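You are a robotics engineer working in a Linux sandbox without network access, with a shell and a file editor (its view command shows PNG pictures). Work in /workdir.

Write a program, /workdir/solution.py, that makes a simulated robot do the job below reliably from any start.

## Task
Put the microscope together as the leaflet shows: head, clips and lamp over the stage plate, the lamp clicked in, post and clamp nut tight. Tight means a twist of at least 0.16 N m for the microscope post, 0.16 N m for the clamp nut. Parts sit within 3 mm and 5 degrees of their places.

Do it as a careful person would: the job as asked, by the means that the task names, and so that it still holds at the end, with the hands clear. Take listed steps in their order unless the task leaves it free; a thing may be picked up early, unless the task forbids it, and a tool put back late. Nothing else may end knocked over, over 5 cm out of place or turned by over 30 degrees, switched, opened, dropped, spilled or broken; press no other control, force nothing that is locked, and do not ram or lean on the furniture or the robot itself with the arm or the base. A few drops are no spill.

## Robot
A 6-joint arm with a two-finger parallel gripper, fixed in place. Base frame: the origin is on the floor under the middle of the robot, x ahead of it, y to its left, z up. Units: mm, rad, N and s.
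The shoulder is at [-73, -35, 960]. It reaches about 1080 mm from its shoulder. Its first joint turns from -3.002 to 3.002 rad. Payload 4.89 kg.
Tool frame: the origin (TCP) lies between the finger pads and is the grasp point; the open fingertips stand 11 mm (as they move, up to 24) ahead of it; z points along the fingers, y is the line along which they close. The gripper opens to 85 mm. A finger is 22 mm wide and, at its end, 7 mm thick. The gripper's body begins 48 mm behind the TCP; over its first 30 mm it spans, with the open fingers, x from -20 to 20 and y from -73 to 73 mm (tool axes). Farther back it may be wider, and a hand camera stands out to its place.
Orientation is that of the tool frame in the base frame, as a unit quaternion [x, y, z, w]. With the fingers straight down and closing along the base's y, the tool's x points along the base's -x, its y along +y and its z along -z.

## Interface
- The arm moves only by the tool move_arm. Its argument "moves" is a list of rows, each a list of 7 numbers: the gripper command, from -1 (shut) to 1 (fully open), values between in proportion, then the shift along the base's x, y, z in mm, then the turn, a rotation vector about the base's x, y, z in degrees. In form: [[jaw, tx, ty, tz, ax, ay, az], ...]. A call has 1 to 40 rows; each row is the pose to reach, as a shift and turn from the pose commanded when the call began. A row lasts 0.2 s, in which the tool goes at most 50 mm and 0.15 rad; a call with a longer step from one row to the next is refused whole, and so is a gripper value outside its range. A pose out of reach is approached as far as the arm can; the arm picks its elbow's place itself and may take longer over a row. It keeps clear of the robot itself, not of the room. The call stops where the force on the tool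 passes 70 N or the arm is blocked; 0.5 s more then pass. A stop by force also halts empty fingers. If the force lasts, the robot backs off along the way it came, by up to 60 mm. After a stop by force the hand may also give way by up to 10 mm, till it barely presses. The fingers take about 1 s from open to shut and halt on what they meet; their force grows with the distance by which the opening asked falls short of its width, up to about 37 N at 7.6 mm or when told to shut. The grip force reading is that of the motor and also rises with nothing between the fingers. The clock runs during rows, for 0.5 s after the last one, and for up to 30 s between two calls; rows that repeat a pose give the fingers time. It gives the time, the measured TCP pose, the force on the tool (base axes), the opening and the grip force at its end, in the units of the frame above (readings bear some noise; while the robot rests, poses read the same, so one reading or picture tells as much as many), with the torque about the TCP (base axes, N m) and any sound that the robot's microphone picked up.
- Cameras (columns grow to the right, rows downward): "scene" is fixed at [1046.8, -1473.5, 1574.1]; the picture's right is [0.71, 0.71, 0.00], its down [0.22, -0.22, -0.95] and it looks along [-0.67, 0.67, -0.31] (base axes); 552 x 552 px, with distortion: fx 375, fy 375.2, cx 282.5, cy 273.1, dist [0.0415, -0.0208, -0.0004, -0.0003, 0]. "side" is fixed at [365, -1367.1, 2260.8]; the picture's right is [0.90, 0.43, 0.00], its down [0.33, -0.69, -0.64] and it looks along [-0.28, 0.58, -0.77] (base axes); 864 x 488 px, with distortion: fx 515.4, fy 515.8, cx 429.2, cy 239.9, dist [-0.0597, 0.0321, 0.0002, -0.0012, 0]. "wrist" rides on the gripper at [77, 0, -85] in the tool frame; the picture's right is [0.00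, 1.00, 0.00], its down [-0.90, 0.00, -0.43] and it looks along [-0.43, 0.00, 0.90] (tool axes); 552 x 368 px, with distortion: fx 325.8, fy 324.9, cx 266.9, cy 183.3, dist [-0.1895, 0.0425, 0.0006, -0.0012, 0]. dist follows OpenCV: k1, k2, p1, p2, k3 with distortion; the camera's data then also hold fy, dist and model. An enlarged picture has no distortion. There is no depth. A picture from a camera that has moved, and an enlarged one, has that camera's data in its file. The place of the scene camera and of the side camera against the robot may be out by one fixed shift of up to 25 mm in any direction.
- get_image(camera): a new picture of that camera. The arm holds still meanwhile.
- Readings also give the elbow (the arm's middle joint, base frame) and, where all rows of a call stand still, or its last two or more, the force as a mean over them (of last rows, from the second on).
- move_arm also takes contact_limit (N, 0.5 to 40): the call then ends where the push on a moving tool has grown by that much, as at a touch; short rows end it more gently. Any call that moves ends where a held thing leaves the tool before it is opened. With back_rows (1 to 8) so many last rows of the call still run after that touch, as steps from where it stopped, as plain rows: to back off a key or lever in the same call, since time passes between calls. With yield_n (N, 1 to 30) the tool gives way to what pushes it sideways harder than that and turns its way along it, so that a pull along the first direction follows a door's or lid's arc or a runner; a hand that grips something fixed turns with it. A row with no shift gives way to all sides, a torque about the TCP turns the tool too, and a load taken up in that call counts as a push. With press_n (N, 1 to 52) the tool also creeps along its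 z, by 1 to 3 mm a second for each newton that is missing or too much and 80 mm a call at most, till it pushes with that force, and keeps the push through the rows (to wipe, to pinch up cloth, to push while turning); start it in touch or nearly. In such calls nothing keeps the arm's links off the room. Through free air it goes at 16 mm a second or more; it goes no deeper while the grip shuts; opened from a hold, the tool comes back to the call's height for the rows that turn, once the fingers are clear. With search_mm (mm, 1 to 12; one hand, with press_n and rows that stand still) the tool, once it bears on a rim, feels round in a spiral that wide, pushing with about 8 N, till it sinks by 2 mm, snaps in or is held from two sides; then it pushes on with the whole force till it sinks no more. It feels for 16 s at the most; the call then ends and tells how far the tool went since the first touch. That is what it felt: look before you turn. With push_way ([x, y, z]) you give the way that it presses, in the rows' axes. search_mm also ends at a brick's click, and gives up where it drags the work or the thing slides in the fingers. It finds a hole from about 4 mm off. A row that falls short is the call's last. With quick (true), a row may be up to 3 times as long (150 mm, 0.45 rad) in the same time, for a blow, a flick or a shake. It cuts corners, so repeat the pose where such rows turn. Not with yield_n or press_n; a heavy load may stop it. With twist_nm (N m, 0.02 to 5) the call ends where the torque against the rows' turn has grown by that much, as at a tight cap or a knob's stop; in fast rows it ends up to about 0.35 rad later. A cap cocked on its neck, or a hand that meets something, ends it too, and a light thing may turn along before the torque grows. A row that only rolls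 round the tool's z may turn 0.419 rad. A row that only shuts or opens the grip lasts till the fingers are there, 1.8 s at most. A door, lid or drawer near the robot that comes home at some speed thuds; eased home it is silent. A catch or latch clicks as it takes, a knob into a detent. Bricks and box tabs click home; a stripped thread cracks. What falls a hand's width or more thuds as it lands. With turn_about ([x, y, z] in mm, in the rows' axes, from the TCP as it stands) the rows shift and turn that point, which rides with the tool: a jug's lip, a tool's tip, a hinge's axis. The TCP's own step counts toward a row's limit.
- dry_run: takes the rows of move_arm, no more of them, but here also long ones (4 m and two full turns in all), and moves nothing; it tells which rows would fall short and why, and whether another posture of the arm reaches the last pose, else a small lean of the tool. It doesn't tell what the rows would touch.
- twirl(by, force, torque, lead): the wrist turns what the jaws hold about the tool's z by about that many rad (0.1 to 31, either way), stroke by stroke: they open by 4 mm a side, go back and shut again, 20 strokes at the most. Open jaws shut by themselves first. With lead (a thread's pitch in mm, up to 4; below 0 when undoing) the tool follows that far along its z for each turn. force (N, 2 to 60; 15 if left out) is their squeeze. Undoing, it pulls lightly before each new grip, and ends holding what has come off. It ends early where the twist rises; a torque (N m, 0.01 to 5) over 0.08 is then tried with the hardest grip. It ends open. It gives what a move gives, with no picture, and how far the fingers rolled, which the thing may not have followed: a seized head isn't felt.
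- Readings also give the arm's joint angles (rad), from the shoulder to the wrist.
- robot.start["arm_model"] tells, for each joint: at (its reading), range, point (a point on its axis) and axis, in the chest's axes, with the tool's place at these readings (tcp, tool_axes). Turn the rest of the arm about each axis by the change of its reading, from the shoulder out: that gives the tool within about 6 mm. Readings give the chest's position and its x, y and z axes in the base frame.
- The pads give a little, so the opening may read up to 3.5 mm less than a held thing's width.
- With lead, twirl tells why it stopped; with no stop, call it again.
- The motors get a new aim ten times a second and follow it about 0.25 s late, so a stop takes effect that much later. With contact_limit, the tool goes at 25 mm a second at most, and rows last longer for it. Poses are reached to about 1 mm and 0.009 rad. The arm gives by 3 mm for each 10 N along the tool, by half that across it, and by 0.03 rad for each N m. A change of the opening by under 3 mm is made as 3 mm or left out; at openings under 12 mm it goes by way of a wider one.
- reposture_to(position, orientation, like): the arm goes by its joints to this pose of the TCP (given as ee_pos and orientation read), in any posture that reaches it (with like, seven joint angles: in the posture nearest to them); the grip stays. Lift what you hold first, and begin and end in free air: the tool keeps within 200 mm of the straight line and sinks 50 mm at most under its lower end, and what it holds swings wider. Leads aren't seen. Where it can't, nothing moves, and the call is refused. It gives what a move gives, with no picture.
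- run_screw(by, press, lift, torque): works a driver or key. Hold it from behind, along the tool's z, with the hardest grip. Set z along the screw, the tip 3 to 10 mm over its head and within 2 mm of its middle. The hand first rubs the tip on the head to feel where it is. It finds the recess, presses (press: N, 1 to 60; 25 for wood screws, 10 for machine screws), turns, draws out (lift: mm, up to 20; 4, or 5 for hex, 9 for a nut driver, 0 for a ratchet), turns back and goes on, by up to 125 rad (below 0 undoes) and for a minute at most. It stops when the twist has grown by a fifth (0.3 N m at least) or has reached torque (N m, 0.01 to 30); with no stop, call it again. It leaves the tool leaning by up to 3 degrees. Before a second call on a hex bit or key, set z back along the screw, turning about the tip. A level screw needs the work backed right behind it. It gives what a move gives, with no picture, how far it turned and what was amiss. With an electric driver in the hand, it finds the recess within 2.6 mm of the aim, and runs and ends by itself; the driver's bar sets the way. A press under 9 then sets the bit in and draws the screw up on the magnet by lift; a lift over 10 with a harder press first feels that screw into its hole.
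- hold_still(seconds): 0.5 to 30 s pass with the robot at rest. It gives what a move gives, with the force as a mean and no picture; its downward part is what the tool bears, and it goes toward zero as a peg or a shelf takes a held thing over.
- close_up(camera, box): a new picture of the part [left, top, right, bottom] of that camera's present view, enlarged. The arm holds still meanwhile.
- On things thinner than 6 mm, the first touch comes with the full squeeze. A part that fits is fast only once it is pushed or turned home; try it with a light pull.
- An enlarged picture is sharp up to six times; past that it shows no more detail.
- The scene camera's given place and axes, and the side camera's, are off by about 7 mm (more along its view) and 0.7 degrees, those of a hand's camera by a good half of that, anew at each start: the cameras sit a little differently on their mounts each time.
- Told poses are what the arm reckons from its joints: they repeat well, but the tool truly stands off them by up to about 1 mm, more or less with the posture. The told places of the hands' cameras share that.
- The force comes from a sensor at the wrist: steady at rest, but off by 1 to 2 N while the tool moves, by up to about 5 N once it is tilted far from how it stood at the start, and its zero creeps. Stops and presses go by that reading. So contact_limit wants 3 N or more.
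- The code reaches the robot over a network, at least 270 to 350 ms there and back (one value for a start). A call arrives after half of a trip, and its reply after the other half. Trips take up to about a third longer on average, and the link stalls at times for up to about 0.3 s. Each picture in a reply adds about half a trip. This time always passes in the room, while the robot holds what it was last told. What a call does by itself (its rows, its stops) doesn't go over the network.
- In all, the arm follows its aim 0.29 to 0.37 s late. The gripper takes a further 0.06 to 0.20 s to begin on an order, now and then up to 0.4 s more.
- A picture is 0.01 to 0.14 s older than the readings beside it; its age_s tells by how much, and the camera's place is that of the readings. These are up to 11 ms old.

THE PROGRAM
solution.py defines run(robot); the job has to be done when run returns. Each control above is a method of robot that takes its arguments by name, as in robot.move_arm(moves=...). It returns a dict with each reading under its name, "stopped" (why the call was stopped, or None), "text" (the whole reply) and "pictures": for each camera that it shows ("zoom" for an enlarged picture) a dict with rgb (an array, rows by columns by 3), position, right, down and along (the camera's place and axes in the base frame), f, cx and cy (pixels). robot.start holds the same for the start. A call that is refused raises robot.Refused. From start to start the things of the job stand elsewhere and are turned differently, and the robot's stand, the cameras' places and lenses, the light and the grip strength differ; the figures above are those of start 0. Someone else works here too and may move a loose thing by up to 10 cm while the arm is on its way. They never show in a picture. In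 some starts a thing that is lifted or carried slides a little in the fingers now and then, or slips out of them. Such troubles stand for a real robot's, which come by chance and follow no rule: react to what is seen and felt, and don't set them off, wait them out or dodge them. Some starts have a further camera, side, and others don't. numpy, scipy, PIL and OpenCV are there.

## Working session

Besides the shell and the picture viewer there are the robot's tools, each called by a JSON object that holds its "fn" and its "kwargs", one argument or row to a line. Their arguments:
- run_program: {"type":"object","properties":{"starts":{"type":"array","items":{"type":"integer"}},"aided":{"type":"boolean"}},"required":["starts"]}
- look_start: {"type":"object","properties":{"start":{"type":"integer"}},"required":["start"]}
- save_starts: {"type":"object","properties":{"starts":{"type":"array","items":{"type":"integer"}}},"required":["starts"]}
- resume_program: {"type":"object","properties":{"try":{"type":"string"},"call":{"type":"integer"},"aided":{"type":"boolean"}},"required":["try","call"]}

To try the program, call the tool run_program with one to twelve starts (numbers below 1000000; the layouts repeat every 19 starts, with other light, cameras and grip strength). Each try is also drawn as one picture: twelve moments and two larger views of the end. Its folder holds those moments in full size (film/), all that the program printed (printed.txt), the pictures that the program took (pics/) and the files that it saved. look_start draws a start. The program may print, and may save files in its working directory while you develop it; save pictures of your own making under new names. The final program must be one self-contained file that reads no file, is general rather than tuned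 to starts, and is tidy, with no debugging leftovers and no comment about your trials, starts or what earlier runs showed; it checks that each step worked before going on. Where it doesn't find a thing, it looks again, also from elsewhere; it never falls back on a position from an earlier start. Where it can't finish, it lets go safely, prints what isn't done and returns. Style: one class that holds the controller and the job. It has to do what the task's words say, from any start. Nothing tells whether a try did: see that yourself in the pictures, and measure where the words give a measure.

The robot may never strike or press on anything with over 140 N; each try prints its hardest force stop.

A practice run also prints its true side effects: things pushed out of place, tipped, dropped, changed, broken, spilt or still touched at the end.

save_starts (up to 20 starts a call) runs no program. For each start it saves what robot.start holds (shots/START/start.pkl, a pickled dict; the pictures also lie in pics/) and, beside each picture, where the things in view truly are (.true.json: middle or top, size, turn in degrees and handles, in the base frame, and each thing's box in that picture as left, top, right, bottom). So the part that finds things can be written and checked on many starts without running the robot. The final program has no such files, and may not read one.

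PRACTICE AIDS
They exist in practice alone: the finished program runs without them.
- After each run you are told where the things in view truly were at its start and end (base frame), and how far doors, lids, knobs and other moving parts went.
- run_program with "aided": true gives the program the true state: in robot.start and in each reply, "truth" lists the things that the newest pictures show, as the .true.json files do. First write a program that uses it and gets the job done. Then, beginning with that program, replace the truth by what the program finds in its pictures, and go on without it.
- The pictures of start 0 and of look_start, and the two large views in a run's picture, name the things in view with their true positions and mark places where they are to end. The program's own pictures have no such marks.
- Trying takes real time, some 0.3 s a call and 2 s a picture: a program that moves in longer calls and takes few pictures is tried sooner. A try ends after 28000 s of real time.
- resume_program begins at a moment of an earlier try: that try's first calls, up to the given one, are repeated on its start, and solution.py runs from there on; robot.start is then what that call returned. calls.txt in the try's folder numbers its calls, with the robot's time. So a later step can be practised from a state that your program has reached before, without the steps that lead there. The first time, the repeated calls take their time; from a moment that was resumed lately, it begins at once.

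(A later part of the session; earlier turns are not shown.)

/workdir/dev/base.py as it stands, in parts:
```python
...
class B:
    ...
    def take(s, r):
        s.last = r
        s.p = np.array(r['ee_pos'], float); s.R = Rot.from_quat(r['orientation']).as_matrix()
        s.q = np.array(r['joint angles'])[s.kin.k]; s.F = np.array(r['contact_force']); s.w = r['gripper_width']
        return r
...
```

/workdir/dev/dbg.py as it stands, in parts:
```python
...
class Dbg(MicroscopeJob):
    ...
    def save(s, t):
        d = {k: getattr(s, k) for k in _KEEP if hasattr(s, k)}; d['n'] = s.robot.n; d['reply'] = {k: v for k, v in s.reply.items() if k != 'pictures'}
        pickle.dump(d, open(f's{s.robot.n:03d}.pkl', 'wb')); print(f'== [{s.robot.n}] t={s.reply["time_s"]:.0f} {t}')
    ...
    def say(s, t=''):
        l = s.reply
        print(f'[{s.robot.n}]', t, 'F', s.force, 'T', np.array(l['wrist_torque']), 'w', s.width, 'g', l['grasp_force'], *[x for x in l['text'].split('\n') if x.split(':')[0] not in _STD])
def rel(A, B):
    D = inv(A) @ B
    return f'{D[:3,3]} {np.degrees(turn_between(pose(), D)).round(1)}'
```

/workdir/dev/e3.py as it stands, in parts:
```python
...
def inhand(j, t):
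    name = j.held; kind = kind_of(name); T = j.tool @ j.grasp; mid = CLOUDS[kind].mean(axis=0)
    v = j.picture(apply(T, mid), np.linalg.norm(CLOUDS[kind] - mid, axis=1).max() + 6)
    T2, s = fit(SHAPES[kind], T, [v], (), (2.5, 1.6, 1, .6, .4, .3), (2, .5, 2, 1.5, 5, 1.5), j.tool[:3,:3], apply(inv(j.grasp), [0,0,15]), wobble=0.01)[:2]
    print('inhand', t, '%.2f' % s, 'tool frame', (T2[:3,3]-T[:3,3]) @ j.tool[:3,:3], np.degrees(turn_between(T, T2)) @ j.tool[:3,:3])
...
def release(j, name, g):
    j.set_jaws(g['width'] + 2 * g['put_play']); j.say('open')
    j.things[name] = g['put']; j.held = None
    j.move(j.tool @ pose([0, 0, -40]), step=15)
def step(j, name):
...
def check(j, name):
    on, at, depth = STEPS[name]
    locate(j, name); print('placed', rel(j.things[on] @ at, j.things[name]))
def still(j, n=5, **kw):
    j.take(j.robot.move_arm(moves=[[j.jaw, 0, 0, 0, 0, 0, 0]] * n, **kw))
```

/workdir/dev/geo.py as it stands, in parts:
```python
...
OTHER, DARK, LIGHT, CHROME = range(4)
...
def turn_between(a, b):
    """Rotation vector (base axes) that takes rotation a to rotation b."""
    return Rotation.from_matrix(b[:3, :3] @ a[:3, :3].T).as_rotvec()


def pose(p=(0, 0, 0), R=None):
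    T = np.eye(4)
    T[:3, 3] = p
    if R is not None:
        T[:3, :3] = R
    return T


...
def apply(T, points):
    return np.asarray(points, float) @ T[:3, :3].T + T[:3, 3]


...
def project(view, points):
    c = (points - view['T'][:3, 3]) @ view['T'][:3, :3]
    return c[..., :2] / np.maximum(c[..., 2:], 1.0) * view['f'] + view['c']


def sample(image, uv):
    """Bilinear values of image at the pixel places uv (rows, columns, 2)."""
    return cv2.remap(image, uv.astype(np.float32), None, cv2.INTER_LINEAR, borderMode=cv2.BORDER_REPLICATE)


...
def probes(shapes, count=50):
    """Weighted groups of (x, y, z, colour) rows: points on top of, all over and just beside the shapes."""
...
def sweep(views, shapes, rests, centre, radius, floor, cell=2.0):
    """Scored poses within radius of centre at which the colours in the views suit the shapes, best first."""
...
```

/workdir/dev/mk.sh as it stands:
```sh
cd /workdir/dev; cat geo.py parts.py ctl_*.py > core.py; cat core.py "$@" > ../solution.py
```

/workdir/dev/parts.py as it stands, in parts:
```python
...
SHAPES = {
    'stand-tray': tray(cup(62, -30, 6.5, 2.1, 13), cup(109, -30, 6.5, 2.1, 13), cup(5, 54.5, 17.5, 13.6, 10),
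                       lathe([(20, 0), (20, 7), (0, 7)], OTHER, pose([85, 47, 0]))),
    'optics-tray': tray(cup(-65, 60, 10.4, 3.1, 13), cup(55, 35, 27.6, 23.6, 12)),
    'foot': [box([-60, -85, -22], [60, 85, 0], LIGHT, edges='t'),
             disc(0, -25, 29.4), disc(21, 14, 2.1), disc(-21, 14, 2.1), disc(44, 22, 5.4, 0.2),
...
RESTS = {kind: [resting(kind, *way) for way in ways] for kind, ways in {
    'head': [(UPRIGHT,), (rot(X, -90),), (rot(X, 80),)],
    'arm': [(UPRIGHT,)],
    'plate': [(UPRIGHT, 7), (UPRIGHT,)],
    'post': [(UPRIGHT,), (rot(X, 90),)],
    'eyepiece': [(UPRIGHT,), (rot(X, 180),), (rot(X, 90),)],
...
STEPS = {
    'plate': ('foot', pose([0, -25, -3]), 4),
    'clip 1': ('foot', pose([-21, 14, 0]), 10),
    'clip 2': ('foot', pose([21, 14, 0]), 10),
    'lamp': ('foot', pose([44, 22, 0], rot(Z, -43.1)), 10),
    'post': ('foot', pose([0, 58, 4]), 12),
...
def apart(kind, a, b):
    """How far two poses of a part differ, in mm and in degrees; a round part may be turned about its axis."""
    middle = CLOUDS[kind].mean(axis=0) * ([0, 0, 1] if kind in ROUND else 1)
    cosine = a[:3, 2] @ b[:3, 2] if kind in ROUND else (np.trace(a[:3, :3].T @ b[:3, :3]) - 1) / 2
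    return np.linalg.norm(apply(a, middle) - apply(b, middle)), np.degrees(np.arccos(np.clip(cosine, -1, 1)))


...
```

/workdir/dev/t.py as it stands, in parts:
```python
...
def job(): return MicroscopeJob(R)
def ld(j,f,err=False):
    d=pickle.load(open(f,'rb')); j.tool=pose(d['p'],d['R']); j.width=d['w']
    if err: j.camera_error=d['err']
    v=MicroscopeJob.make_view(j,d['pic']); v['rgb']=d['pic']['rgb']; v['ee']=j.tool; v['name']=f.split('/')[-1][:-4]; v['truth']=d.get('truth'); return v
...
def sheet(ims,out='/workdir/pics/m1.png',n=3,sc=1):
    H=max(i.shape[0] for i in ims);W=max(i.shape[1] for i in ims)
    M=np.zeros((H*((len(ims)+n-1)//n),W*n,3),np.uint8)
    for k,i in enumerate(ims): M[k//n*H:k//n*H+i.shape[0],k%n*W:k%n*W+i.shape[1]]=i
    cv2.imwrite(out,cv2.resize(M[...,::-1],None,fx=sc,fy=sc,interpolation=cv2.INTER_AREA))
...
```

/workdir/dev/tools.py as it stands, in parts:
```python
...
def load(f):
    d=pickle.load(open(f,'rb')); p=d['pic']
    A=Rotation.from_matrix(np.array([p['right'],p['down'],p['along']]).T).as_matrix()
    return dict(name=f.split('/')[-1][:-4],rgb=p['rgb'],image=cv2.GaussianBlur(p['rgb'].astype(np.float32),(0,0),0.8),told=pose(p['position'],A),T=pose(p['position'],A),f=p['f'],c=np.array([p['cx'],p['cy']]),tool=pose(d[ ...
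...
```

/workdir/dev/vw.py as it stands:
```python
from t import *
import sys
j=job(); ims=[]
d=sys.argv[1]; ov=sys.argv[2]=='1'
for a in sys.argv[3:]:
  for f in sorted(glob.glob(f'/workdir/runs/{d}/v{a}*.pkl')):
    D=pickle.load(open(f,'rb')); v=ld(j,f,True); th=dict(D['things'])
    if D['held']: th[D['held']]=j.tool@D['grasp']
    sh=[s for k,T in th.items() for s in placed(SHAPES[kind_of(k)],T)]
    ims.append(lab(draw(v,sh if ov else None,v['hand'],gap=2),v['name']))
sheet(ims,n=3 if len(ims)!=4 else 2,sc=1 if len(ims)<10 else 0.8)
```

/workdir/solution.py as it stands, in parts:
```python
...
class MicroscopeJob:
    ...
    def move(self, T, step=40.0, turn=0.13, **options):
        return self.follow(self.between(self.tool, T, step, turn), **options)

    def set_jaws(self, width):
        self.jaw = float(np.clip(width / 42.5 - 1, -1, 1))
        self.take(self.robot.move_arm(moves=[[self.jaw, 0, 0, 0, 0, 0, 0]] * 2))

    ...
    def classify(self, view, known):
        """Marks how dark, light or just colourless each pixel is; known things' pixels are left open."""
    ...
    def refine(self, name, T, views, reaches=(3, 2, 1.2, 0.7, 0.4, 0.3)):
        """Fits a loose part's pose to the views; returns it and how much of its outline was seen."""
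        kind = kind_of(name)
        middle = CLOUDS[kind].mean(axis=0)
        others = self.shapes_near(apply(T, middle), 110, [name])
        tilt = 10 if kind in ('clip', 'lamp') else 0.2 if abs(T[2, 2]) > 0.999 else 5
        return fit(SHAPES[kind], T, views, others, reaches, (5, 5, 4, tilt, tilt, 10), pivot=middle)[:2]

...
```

View /workdir/pics/m1.png

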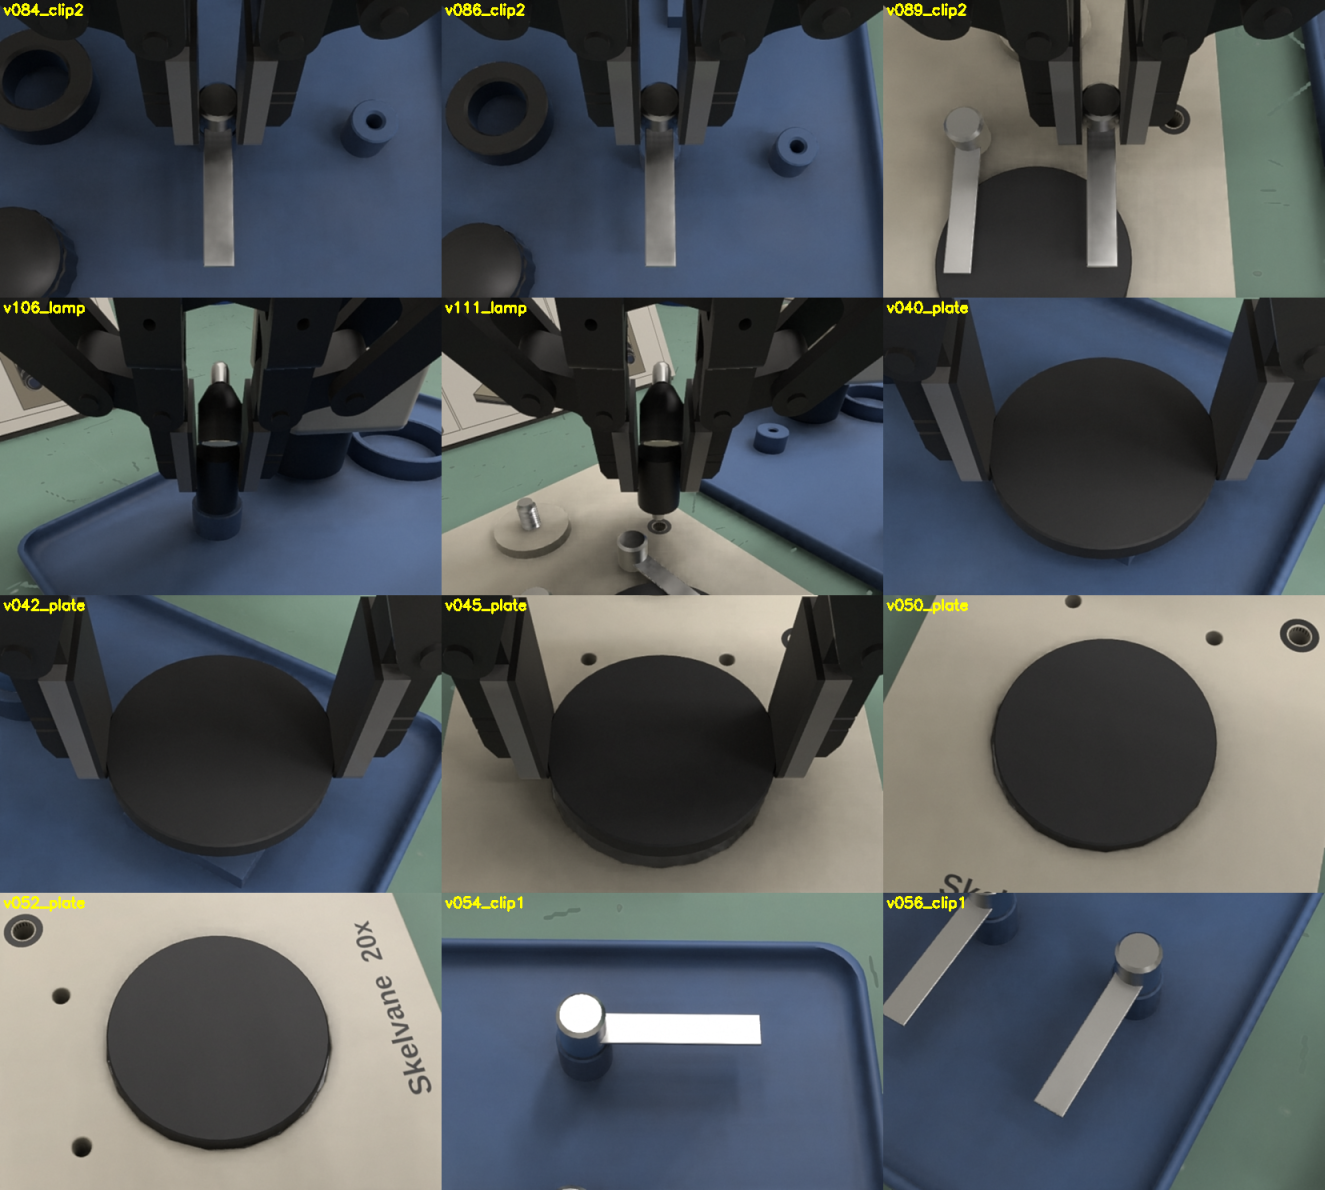

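```bash
cd /workdir/dev; sed -i "s/pose(\[0, -25, -3\])/pose([0, -25, -3.5])/" parts.py; cat > r2.py <<'E'
def run(robot):
    j = Dbg(robot, '/workdir/runs/009_start2/s112.pkl')
    goal = j.things['foot'] @ STEPS['lamp'][1]
    for f in (6, 10, 15, 22, 30):
        still(j, 6, press_n=f, push_way=[0, 0, -1]); j.say(f'press {f} ' + rel(goal, j.tool @ j.grasp))
    j.move(pose([0, 0, 4]) @ j.tool, step=1, contact_limit=5); j.say('pull ' + rel(goal, j.tool @ j.grasp))
    inhand(j, 'after')
    release(j, 'lamp', dict(width=18, put_play=6, put=goal)); check(j, 'lamp')
    g = step(j, 'post'); j.save('post touch')
    still(j, 4, press_n=4); j.say(f'press ' + rel(g['put'], j.tool @ j.grasp))
    for k in range(3):
        j.take(robot.twirl(by=31, force=20, torque=0.2, lead=1.25)); j.robot.n += 1; j.say('twirl ' + rel(g['put'], j.tool @ j.grasp))
        if 'twist' in j.reply['text']: break
    j.save('twirled')
E
sh mk.sh dbg.py e3.py r2.py
```

```text
(no output)
```

{"fn": "resume_program", "kwargs": {
  "try": "009_start2",
  "call": 112
}}

```text
start 2: the program ran to its end; ended at 443 s after 32 calls; force stops 0; side effects: none; picture: runs/010_start2/film.png
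truly, at the start (base frame, mm): round stage plate middle [265.0, 682.0, 754.0], turned -45.0 degrees; stage clip middle [182.0, 632.0, 758.0], turned -45.0 degrees; stage clip middle [215.0, 600.0, 758.0], turned -45.0 degrees; stop ring middle [166.0, 696.0, 750.0], turned -45.0 degrees; focus arm middle [120.0, 771.0, 764.0], turned -45.0 degrees; microscope head middle [570.0, 419.0, 797.0], turned -170.0 degrees; eyepiece middle [418.0, 393.0, 766.0], turned -44.0 degrees; eyepiece middle [539.0, 313.0, 766.0], turned 71.0 degrees; spot lamp middle [501.0, 462.0, 783.0], turned -44.0 degrees; microscope post middle [216.0, 746.0, 811.0], turned -45.0 degrees; clamp nut middle [126.0, 656.0, 753.0], turned -45.0 degrees; blue parts tray middle [517.0, 374.0, 748.0], turned -44.0 degrees; microscope foot middle [357.0, 555.0, 759.0], turned -45.0 degrees
truly, at the end (base frame, mm): round stage plate middle [340.0, 537.0, 762.0], turned -77.0 degrees; stage clip middle [368.0, 536.0, 763.0], turned -44.0 degrees; stage clip middle [339.0, 567.0, 763.0], turned -45.0 degrees; stop ring middle [166.0, 697.0, 750.0], turned -45.0 degrees; focus arm middle [120.0, 771.0, 764.0], turned -45.0 degrees; microscope head middle [570.0, 419.0, 797.0], turned -170.0 degrees; eyepiece middle [418.0, 393.0, 766.0], turned -44.0 degrees; eyepiece middle [539.0, 313.0, 766.0], turned 71.0 degrees; spot lamp middle [393.0, 539.0, 788.0], turned -45.0 degrees; microscope post middle [398.0, 596.0, 833.0], turned -68.0 degrees; clamp nut middle [126.0, 656.0, 753.0], turned -45.0 degrees; microscope foot middle [357.0, 555.0, 759.0], turned -45.0 degrees; microscope leaflet middle [584.0, 747.0, 873.0], turned -48.0 degrees; blue parts tray middle [173.0, 711.0, 748.0], turned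 -45.0 degrees; blue parts tray middle [517.0, 374.0, 748.0], turned -44.0 degrees
w 18.2 g 43.5 mean force: [-1.72, -2.99, 14.25]
[116] press 22 [0.3  0.02 0.18] [0.3 0.  0.1] F [-2.3 -4.3 21.9] T [-0.16  0.03 -0.05] w 18.2 g 42.7 mean force: [-2.88, -3.88, 19.79] heard: snap
[117] press 30 [0.24 0.26 0.14] [0.7 0.2 0. ] F [-2.8 -5.6 28.1] T [-0.13 -0.06 -0.04] w 18.2 g 42.8 mean force: [-3.22, -5.45, 28.24]
[118] pull [0.23 0.18 0.22] [0.6 0.1 0.2] F [-1.9 -3.6 19.4] T [-0.11 -0.14  0.01] w 18.2 g 43.2 mean force: [-2.21, -3.72, 20.1]
inhand after 0.64 tool frame [-0.56 -0.12  0.46] [-0.07  0.73  0.78]
[120] open F [0.2 0.4 0. ] T [-0.01  0.06  0.  ] w 30.4 g 0.1 mean force: [0.19, 0.5, 0.02]
locate lamp 0.82 moved [ 0.31 -0.04  0.04] [ 0.1 -0.1  0.1] at [403.87 539.52 761.81]
placed [ 0.31 -0.04  0.04] [ 0.1 -0.1  0.1]
== [125] t=297 post
locate post 0.83 moved [ 0.28 -0.01  0.64] [-0.1  0.   0.1] at [215.64 746.08 744.18]
plan cost 0.8 lean 0 w 20 depth 4.5
[132] down [-0.6  -0.45 -0.27] [0.1 0.1 0.3] F [0.1 0.4 0.6] T [-0.04  0.01  0.05] w 30.4 g 0.1 mean force: [0.15, 0.51, 0.4]
again [-0.16  0.25  0.43] [-0.1 -0.  -0.1]
[134] shut [-0.07  0.22  0.43] [-0.1 -0.  -0.1] F [-0.1  0.3  0.4] T [-0.05 -0.03  0.03] w 20.1 g 43.0 mean force: [-0.1, 0.55, 0.74]
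inhand shut 0.76 tool frame [-0.31 -0.13  1.19] [ 0.02  0.51 -0.  ]
[136] lifted F [-0.2  0.6 -1.6] T [-0.09 -0.03  0.01] w 20.1 g 43.0 mean force: [-0.26, 0.49, -1.25]
inhand lifted 0.75 tool frame [-0.22 -0.18  1.07] [ 0.06  0.51 -0.  ]
[139] hover [ 1.12  0.27 16.44] [-0.  -0.1 -0. ] F [ 0.2  0.3 -0.9] T [-0.04  0.03  0.03] w 20.1 g 42.9 mean force: [-0.03, 0.37, -0.9]
inhand hover 0.79 tool frame [-0.42 -0.14  0.65] [ 0.01  0.27 -0.  ]
== [140] t=327 hover
[141] touch [-0.74 -0.57  5.44] [-0.   0.4 -0. ] F [ 0.7 -1.5 -2.3] T [-0.11 -0.14  0.05] w 20.1 g 42.2 stopped in row 5: the force on the tool changed by as much as was asked; the commanded pose now lies on the row's line, as far along as the tool got
== [141] t=329 post touch
[142] press [-0.74 -0.71  5.44] [-0.   0.4 -0. ] F [-0.1 -0.2  2.8] T [-0.14 -0.07  0.05] w 20.1 g 42.7 mean force: [0.34, -1.67, 2.64]
[143] twirl [-0.14  0.34  2.14] [  -0.3    0.5 -149.9] F [-0.2  0.   0.7] T [ 0.   -0.01  0.02] w 30.7 g 0.0 mean force: [-0.12, 0.21, 0.42] fingers rolled: 18.326 strokes: 7
[144] twirl [-1.72 -0.44  1.15] [0.1 0.8 8.2] F [-0.6  0.5  0.8] T [-0.07 -0.09  0.03] w 30.7 g 0.0 mean force: [-0.52, 0.45, 0.82] fingers rolled: 6.615 strokes: 5 stopped: the twist at the wrist rose to the torque asked for
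== [144] t=443 twirled
```

```bash
cd /workdir/dev; head -5 ../runs/010_start2/printed.txt; tail -3 ../runs/010_start2/calls.txt; cat > r3.py <<'E'
def run(robot):
    j = Dbg(robot, '/workdir/runs/010_start2/s144.pkl')
    print([x for x in robot.start.get('truth', []) if 'post' in x['name']])
    j.set_jaws(0); j.say('shut'); T0 = j.tool
    for k in range(16):
        j.take(robot.move_arm(moves=[[-1, 0, 0, 0, 0, 0, -1.0 if k < 8 else -3]] * 4)); 
        print(k, 'angle %.1f' % np.degrees(turn_between(T0, j.tool))[2], 'torque', j.reply['wrist_torque'], j.reply.get('heard'), [(x['name'][-4:], x['yaw']) for x in j.reply.get('truth', []) if 'post' in x['name'] or 'foot' in x['name']])
        if abs(j.reply['wrist_torque'][2]) > 1.2: break
    print(j.reply.keys())
    j.set_jaws(40)
E
sh mk.sh dbg.py e3.py r3.py
```

```text
[113] press 6 [0.18 0.43 1.18] [ 0.3 -0.1 -0.3] F [-0.4 -1.5  7. ] T [-0.05  0.1  -0.01] w 18.2 g 43.3 mean force: [-0.57, -0.7, 3.81]
[114] press 10 [0.08 0.42 1.1 ] [ 0.4 -0.1 -0.3] F [-1.5 -2.9 11. ] T [-0.02  0.01  0.01] w 18.2 g 42.4 mean force: [-1.28, -2.21, 9.46]
[115] press 15 [0.12 0.35 1.06] [0.2 0.1 0.1] F [-1.8 -3.  15.4] T [-0.12  0.02 -0.04] w 18.2 g 43.5 mean force: [-1.72, -2.99, 14.25]
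[116] press 22 [0.3  0.02 0.18] [0.3 0.  0.1] F [-2.3 -4.3 21.9] T [-0.16  0.03 -0.05] w 18.2 g 42.7 mean force: [-2.88, -3.88, 19.79] heard: snap
[117] press 30 [0.24 0.26 0.14] [0.7 0.2 0. ] F [-2.8 -5.6 28.1] T [-0.13 -0.06 -0.04] w 18.2 g 42.8 mean force: [-3.22, -5.45, 28.24]
142 330.8 s move_arm
143 397.4 s twirl
144 443.0 s twirl
```

{"fn": "resume_program", "kwargs": {
  "try": "010_start2",
  "call": 144,
  "aided": true
}}

```text
start 2: the program ran to its end; ended at 476 s after 18 calls; force stops 0; side effects: none; picture: runs/011_start2/film.png
truly, at the start (base frame, mm): round stage plate middle [265.0, 682.0, 754.0], turned -45.0 degrees; stage clip middle [182.0, 632.0, 758.0], turned -45.0 degrees; stage clip middle [215.0, 600.0, 758.0], turned -45.0 degrees; stop ring middle [166.0, 696.0, 750.0], turned -45.0 degrees; focus arm middle [120.0, 771.0, 764.0], turned -45.0 degrees; microscope head middle [570.0, 419.0, 797.0], turned -170.0 degrees; eyepiece middle [418.0, 393.0, 766.0], turned -44.0 degrees; eyepiece middle [539.0, 313.0, 766.0], turned 71.0 degrees; spot lamp middle [501.0, 462.0, 783.0], turned -44.0 degrees; microscope post middle [216.0, 746.0, 811.0], turned -45.0 degrees; clamp nut middle [126.0, 656.0, 753.0], turned -45.0 degrees; blue parts tray middle [517.0, 374.0, 748.0], turned -44.0 degrees; microscope foot middle [357.0, 555.0, 759.0], turned -45.0 degrees
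truly, at the end (base frame, mm): round stage plate middle [340.0, 537.0, 762.0], turned -77.0 degrees; stage clip middle [368.0, 536.0, 763.0], turned -44.0 degrees; stage clip middle [339.0, 567.0, 763.0], turned -45.0 degrees; stop ring middle [166.0, 697.0, 750.0], turned -45.0 degrees; focus arm middle [120.0, 771.0, 764.0], turned -45.0 degrees; microscope head middle [570.0, 419.0, 797.0], turned -170.0 degrees; eyepiece middle [418.0, 393.0, 766.0], turned -44.0 degrees; eyepiece middle [539.0, 313.0, 766.0], turned 71.0 degrees; spot lamp middle [393.0, 539.0, 788.0], turned -45.0 degrees; microscope post middle [398.0, 596.0, 833.0], turned -72.0 degrees; clamp nut middle [126.0, 656.0, 753.0], turned -45.0 degrees; microscope foot middle [357.0, 555.0, 759.0], turned -45.0 degrees; microscope leaflet middle [584.0, 747.0, 873.0], turned -48.0 degrees; blue parts tray middle [173.0, 711.0, 748.0], turned -45.0 degrees; blue parts tray middle [517.0, 374.0, 748.0], turned -44.0 degrees
[{'name': 'microscope post', 'centre': [398.0, 596.0, 833.0], 'size': [26.0, 26.0, 134.0], 'yaw': -68.0, 'tilt': 0, 'foot_top_z': [766.0, 900.0]}]
[145] shut F [-0.8  0.4  0.8] T [-0.05 -0.12  0.02] w 19.5 g 43.3 mean force: [-0.49, 0.34, 0.95]
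0 angle -0.1 torque [-0.06, -0.05, 0.3] None [('post', -68.0), ('foot', -45.0)]
1 angle -1.1 torque [0.01, -0.09, 0.32] None [('post', -69.0), ('foot', -45.0)]
2 angle -2.2 torque [-0.08, -0.11, 0.33] None [('post', -70.0), ('foot', -45.0)]
3 angle -3.2 torque [-0.04, -0.14, 0.33] None [('post', -71.0), ('foot', -45.0)]
4 angle -4.2 torque [-0.09, -0.03, 0.32] None [('post', -72.0), ('foot', -45.0)]
5 angle -4.9 torque [-0.07, -0.09, 0.52] None [('post', -72.0), ('foot', -45.0)]
6 angle -6.1 torque [-0.05, -0.08, 0.54] None [('post', -72.0), ('foot', -45.0)]
7 angle -6.7 torque [-0.03, -0.09, 0.54] None [('post', -72.0), ('foot', -45.0)]
8 angle -10.2 torque [-0.06, -0.06, 0.39] None [('post', -72.0), ('foot', -45.0)]
9 angle -13.1 torque [-0.08, -0.08, 0.35] None [('post', -72.0), ('foot', -45.0)]
10 angle -16.6 torque [-0.1, -0.07, 0.31] None [('post', -72.0), ('foot', -45.0)]
11 angle -19.6 torque [-0.08, -0.02, 0.32] None [('post', -72.0), ('foot', -45.0)]
12 angle -22.3 torque [-0.04, -0.03, 0.37] None [('post', -72.0), ('foot', -45.0)]
13 angle -25.3 torque [-0.01, -0.04, 0.46] None [('post', -72.0), ('foot', -45.0)]
14 angle -28.2 torque [-0.09, -0.07, 0.53] None [('post', -72.0), ('foot', -45.0)]
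15 angle -31.1 torque [-0.05, -0.09, 0.41] None [('post', -72.0), ('foot', -45.0)]
dict_keys(['stopped', 'text', 'time_s', 'ee_pos', 'orientation', 'contact_force', 'mean force', 'wrist_torque', 'gripper_width', 'grasp_force', 'joint angles', 'elbow', "joints allow a turn about the tool's z of", 'chest position', 'chest axes', 'truth', 'pictures'])
```

```bash
cd /workdir/dev; python3 vw.py 009_start2 1 018 020 022 024 026 028 030; cat > a12.py <<'E'
from t import *
j=job(); D=pickle.load(open('../runs/009_start2/s030.pkl','rb')); j.things=D['things']; j.white=D['white']; j.floor=D['floor']
print({k:T[:3,3].round(0).tolist() for k,T in j.things.items()})
vs=[ld(j,f,True) for f in sorted(glob.glob('../runs/009_start2/v*_S.pkl'))]
for k in ('ring','nut','lamp','clip 1','clip 2'): del j.things[k]
for V in (vs[1:4],vs[4:7]):
    for v in V: j.classify(v,[n for n in j.things if 'tray' not in n])
    c=j.things['optics-tray'][:3,3]
    g=sweep(V,SHAPES['eyepiece'],RESTS['eyepiece'],c,170,744)
    seen=[]
    for s,T in g:
        if len(seen)<14 and not any(np.all(np.less(apart('eyepiece',T,U),(6,25))) for U in seen):
            seen.append(T); U,e=j.refine('eyepiece 2',T,V); print('%.2f %.2f'%(s,e),T[:3,3],T[2,2].round(1),U[:3,3])
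E
python3 a12.py
```

```text
{'foot': [357.0, 555.0, 762.0], 'stand-tray': [175.0, 712.0, 744.0], 'optics-tray': [517.0, 378.0, 744.0], 'head': [570.0, 419.0, 743.0], 'arm': [153.0, 804.0, 743.0], 'plate': [266.0, 682.0, 750.0], 'post': [216.0, 746.0, 744.0], 'eyepiece 1': [417.0, 393.0, 742.0], 'ring': [167.0, 696.0, 743.0], 'nut': [126.0, 656.0, 744.0], 'lamp': [511.0, 463.0, 756.0], 'clip 1': [229.0, 613.0, 756.0], 'clip 2': [197.0, 646.0, 757.0]}
0.62 0.27 [649.23 543.65 788.  ] -1.0 [649.07 544.3  787.39]
0.54 0.80 [539.23 313.68 743.5 ] 1.0 [539.27 313.26 742.61]
0.51 0.21 [655.2  545.64 788.  ] -1.0 [654.79 545.07 786.29]
0.50 0.16 [347.18 207.67 743.5 ] 1.0 [351.08 209.86 745.99]
0.50 0.19 [353.18 207.67 743.5 ] 1.0 [354.33 207.92 743.55]
0.50 0.12 [359.18 207.67 743.5 ] 1.0 [359.33 208.69 742.35]
0.50 0.08 [365.18 207.67 743.5 ] 1.0 [362.65 206.69 742.1 ]
0.50 0.05 [371.18 207.67 743.5 ] 1.0 [370.71 208.41 743.62]
0.50 0.03 [377.18 207.67 743.5 ] 1.0 [377.05 208.   743.5 ]
0.50 0.04 [383.18 207.67 743.5 ] 1.0 [383.8  206.86 743.49]
0.50 0.06 [389.18 207.67 743.5 ] 1.0 [387.41 207.99 743.54]
0.50 0.11 [347.18 213.67 743.5 ] 1.0 [345.91 213.26 742.4 ]
0.50 0.17 [353.18 213.67 743.5 ] 1.0 [356.71 215.   744.72]
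0.50 0.16 [359.18 213.67 743.5 ] 1.0 [361.25 214.92 743.57]
```

View /workdir/pics/m1.png

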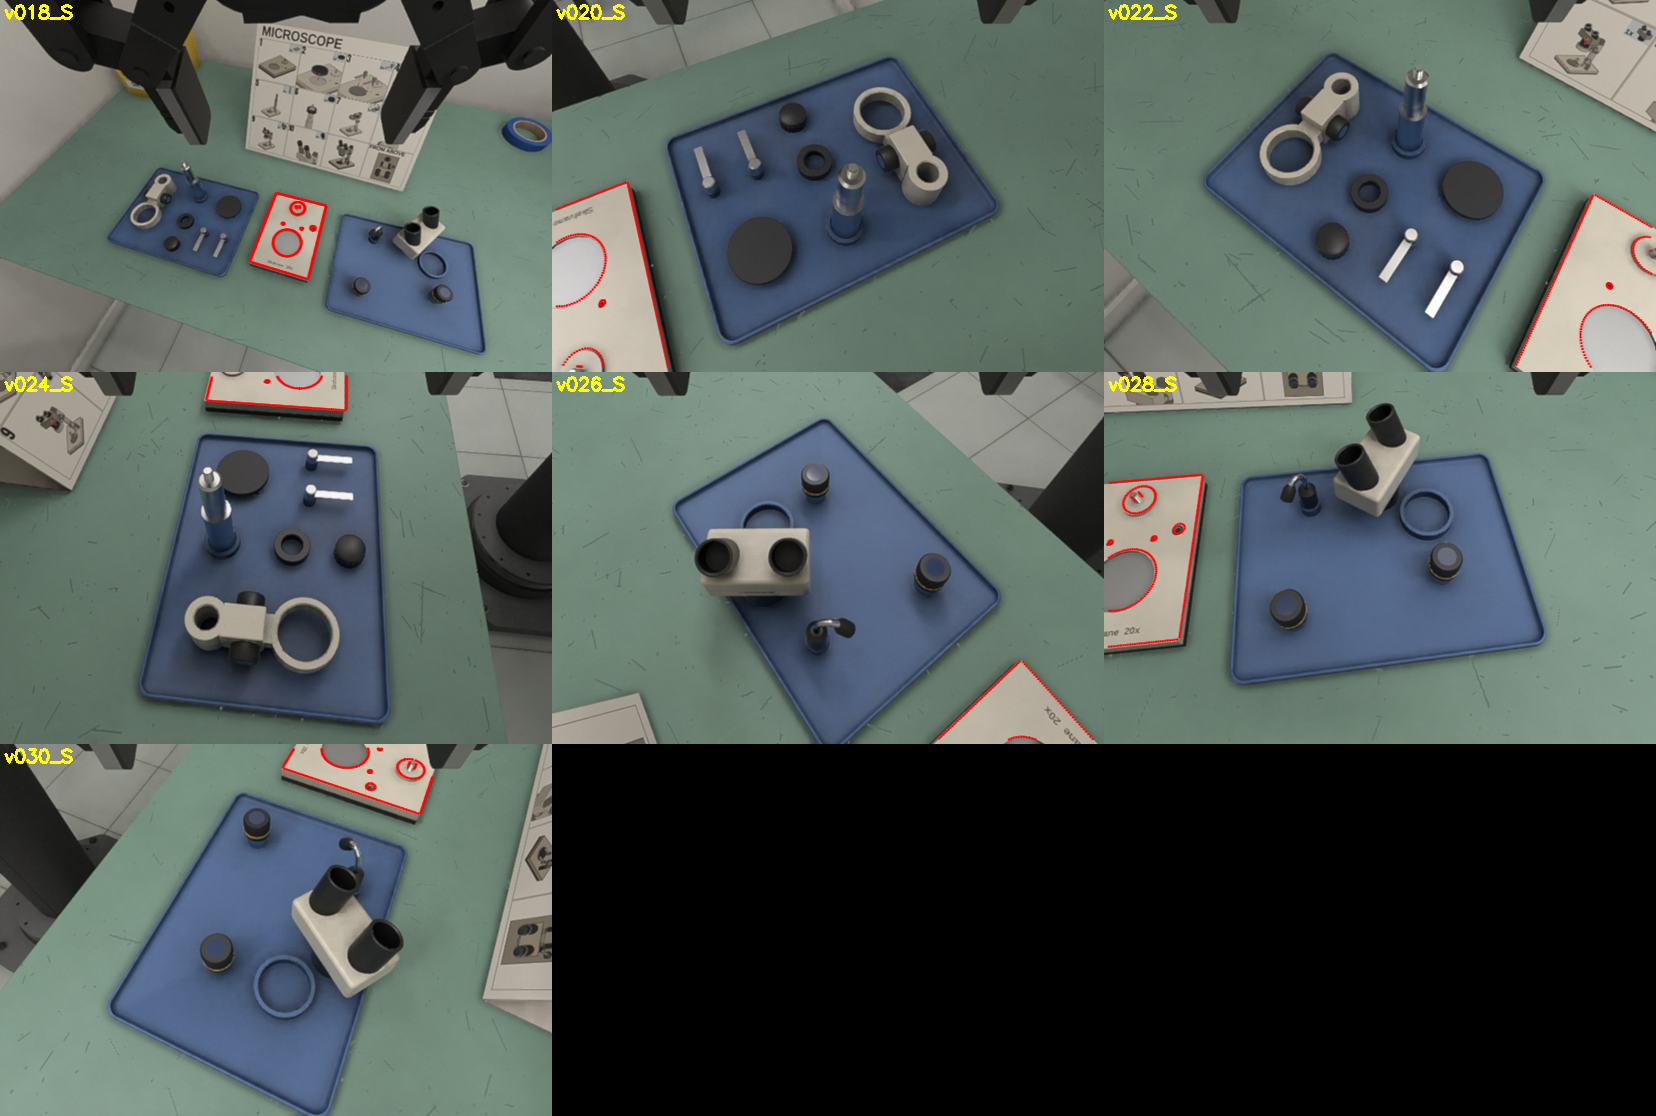

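```bash
cd /workdir/dev; cat > a13.py <<'E'
exec(open('a12.py').read().split('for V in')[0])
V=vs[4:7]; ims=[]
for v in V:
    j.classify(v,['head','foot'])
    u=project(v,np.array([539,313,770.])).astype(int); sl=(slice(u[1]-35,u[1]+35),slice(u[0]-35,u[0]+35))
    ims.append(cv2.resize(v['rgb'][sl],None,fx=4,fy=4))
    for c in (OTHER,CHROME,DARK): ims.append(cv2.resize(np.repeat((np.nan_to_num(v['classes'][c][sl],nan=.5)*255).astype(np.uint8)[...,None],3,2),None,fx=4,fy=4))
sheet(ims,n=4)
T=pose([539.2,313.3,743])
for rows,w in probes(SHAPES['eyepiece']):
    print(w,[np.mean([sample(v['classes'][r[3]],project(v,apply(T,r[:3]))[None,None])[0,0] for r in rows]).round(2) for v in V])
E
python3 a13.py | tail -3
```

```text
0.5 [np.float32(0.22), np.float32(0.53), np.float32(0.7)]
0.5 [np.float32(1.0), np.float32(0.97), np.float32(0.98)]
-0.3 [np.float32(0.39), np.float32(0.32), np.float32(0.26)]
```

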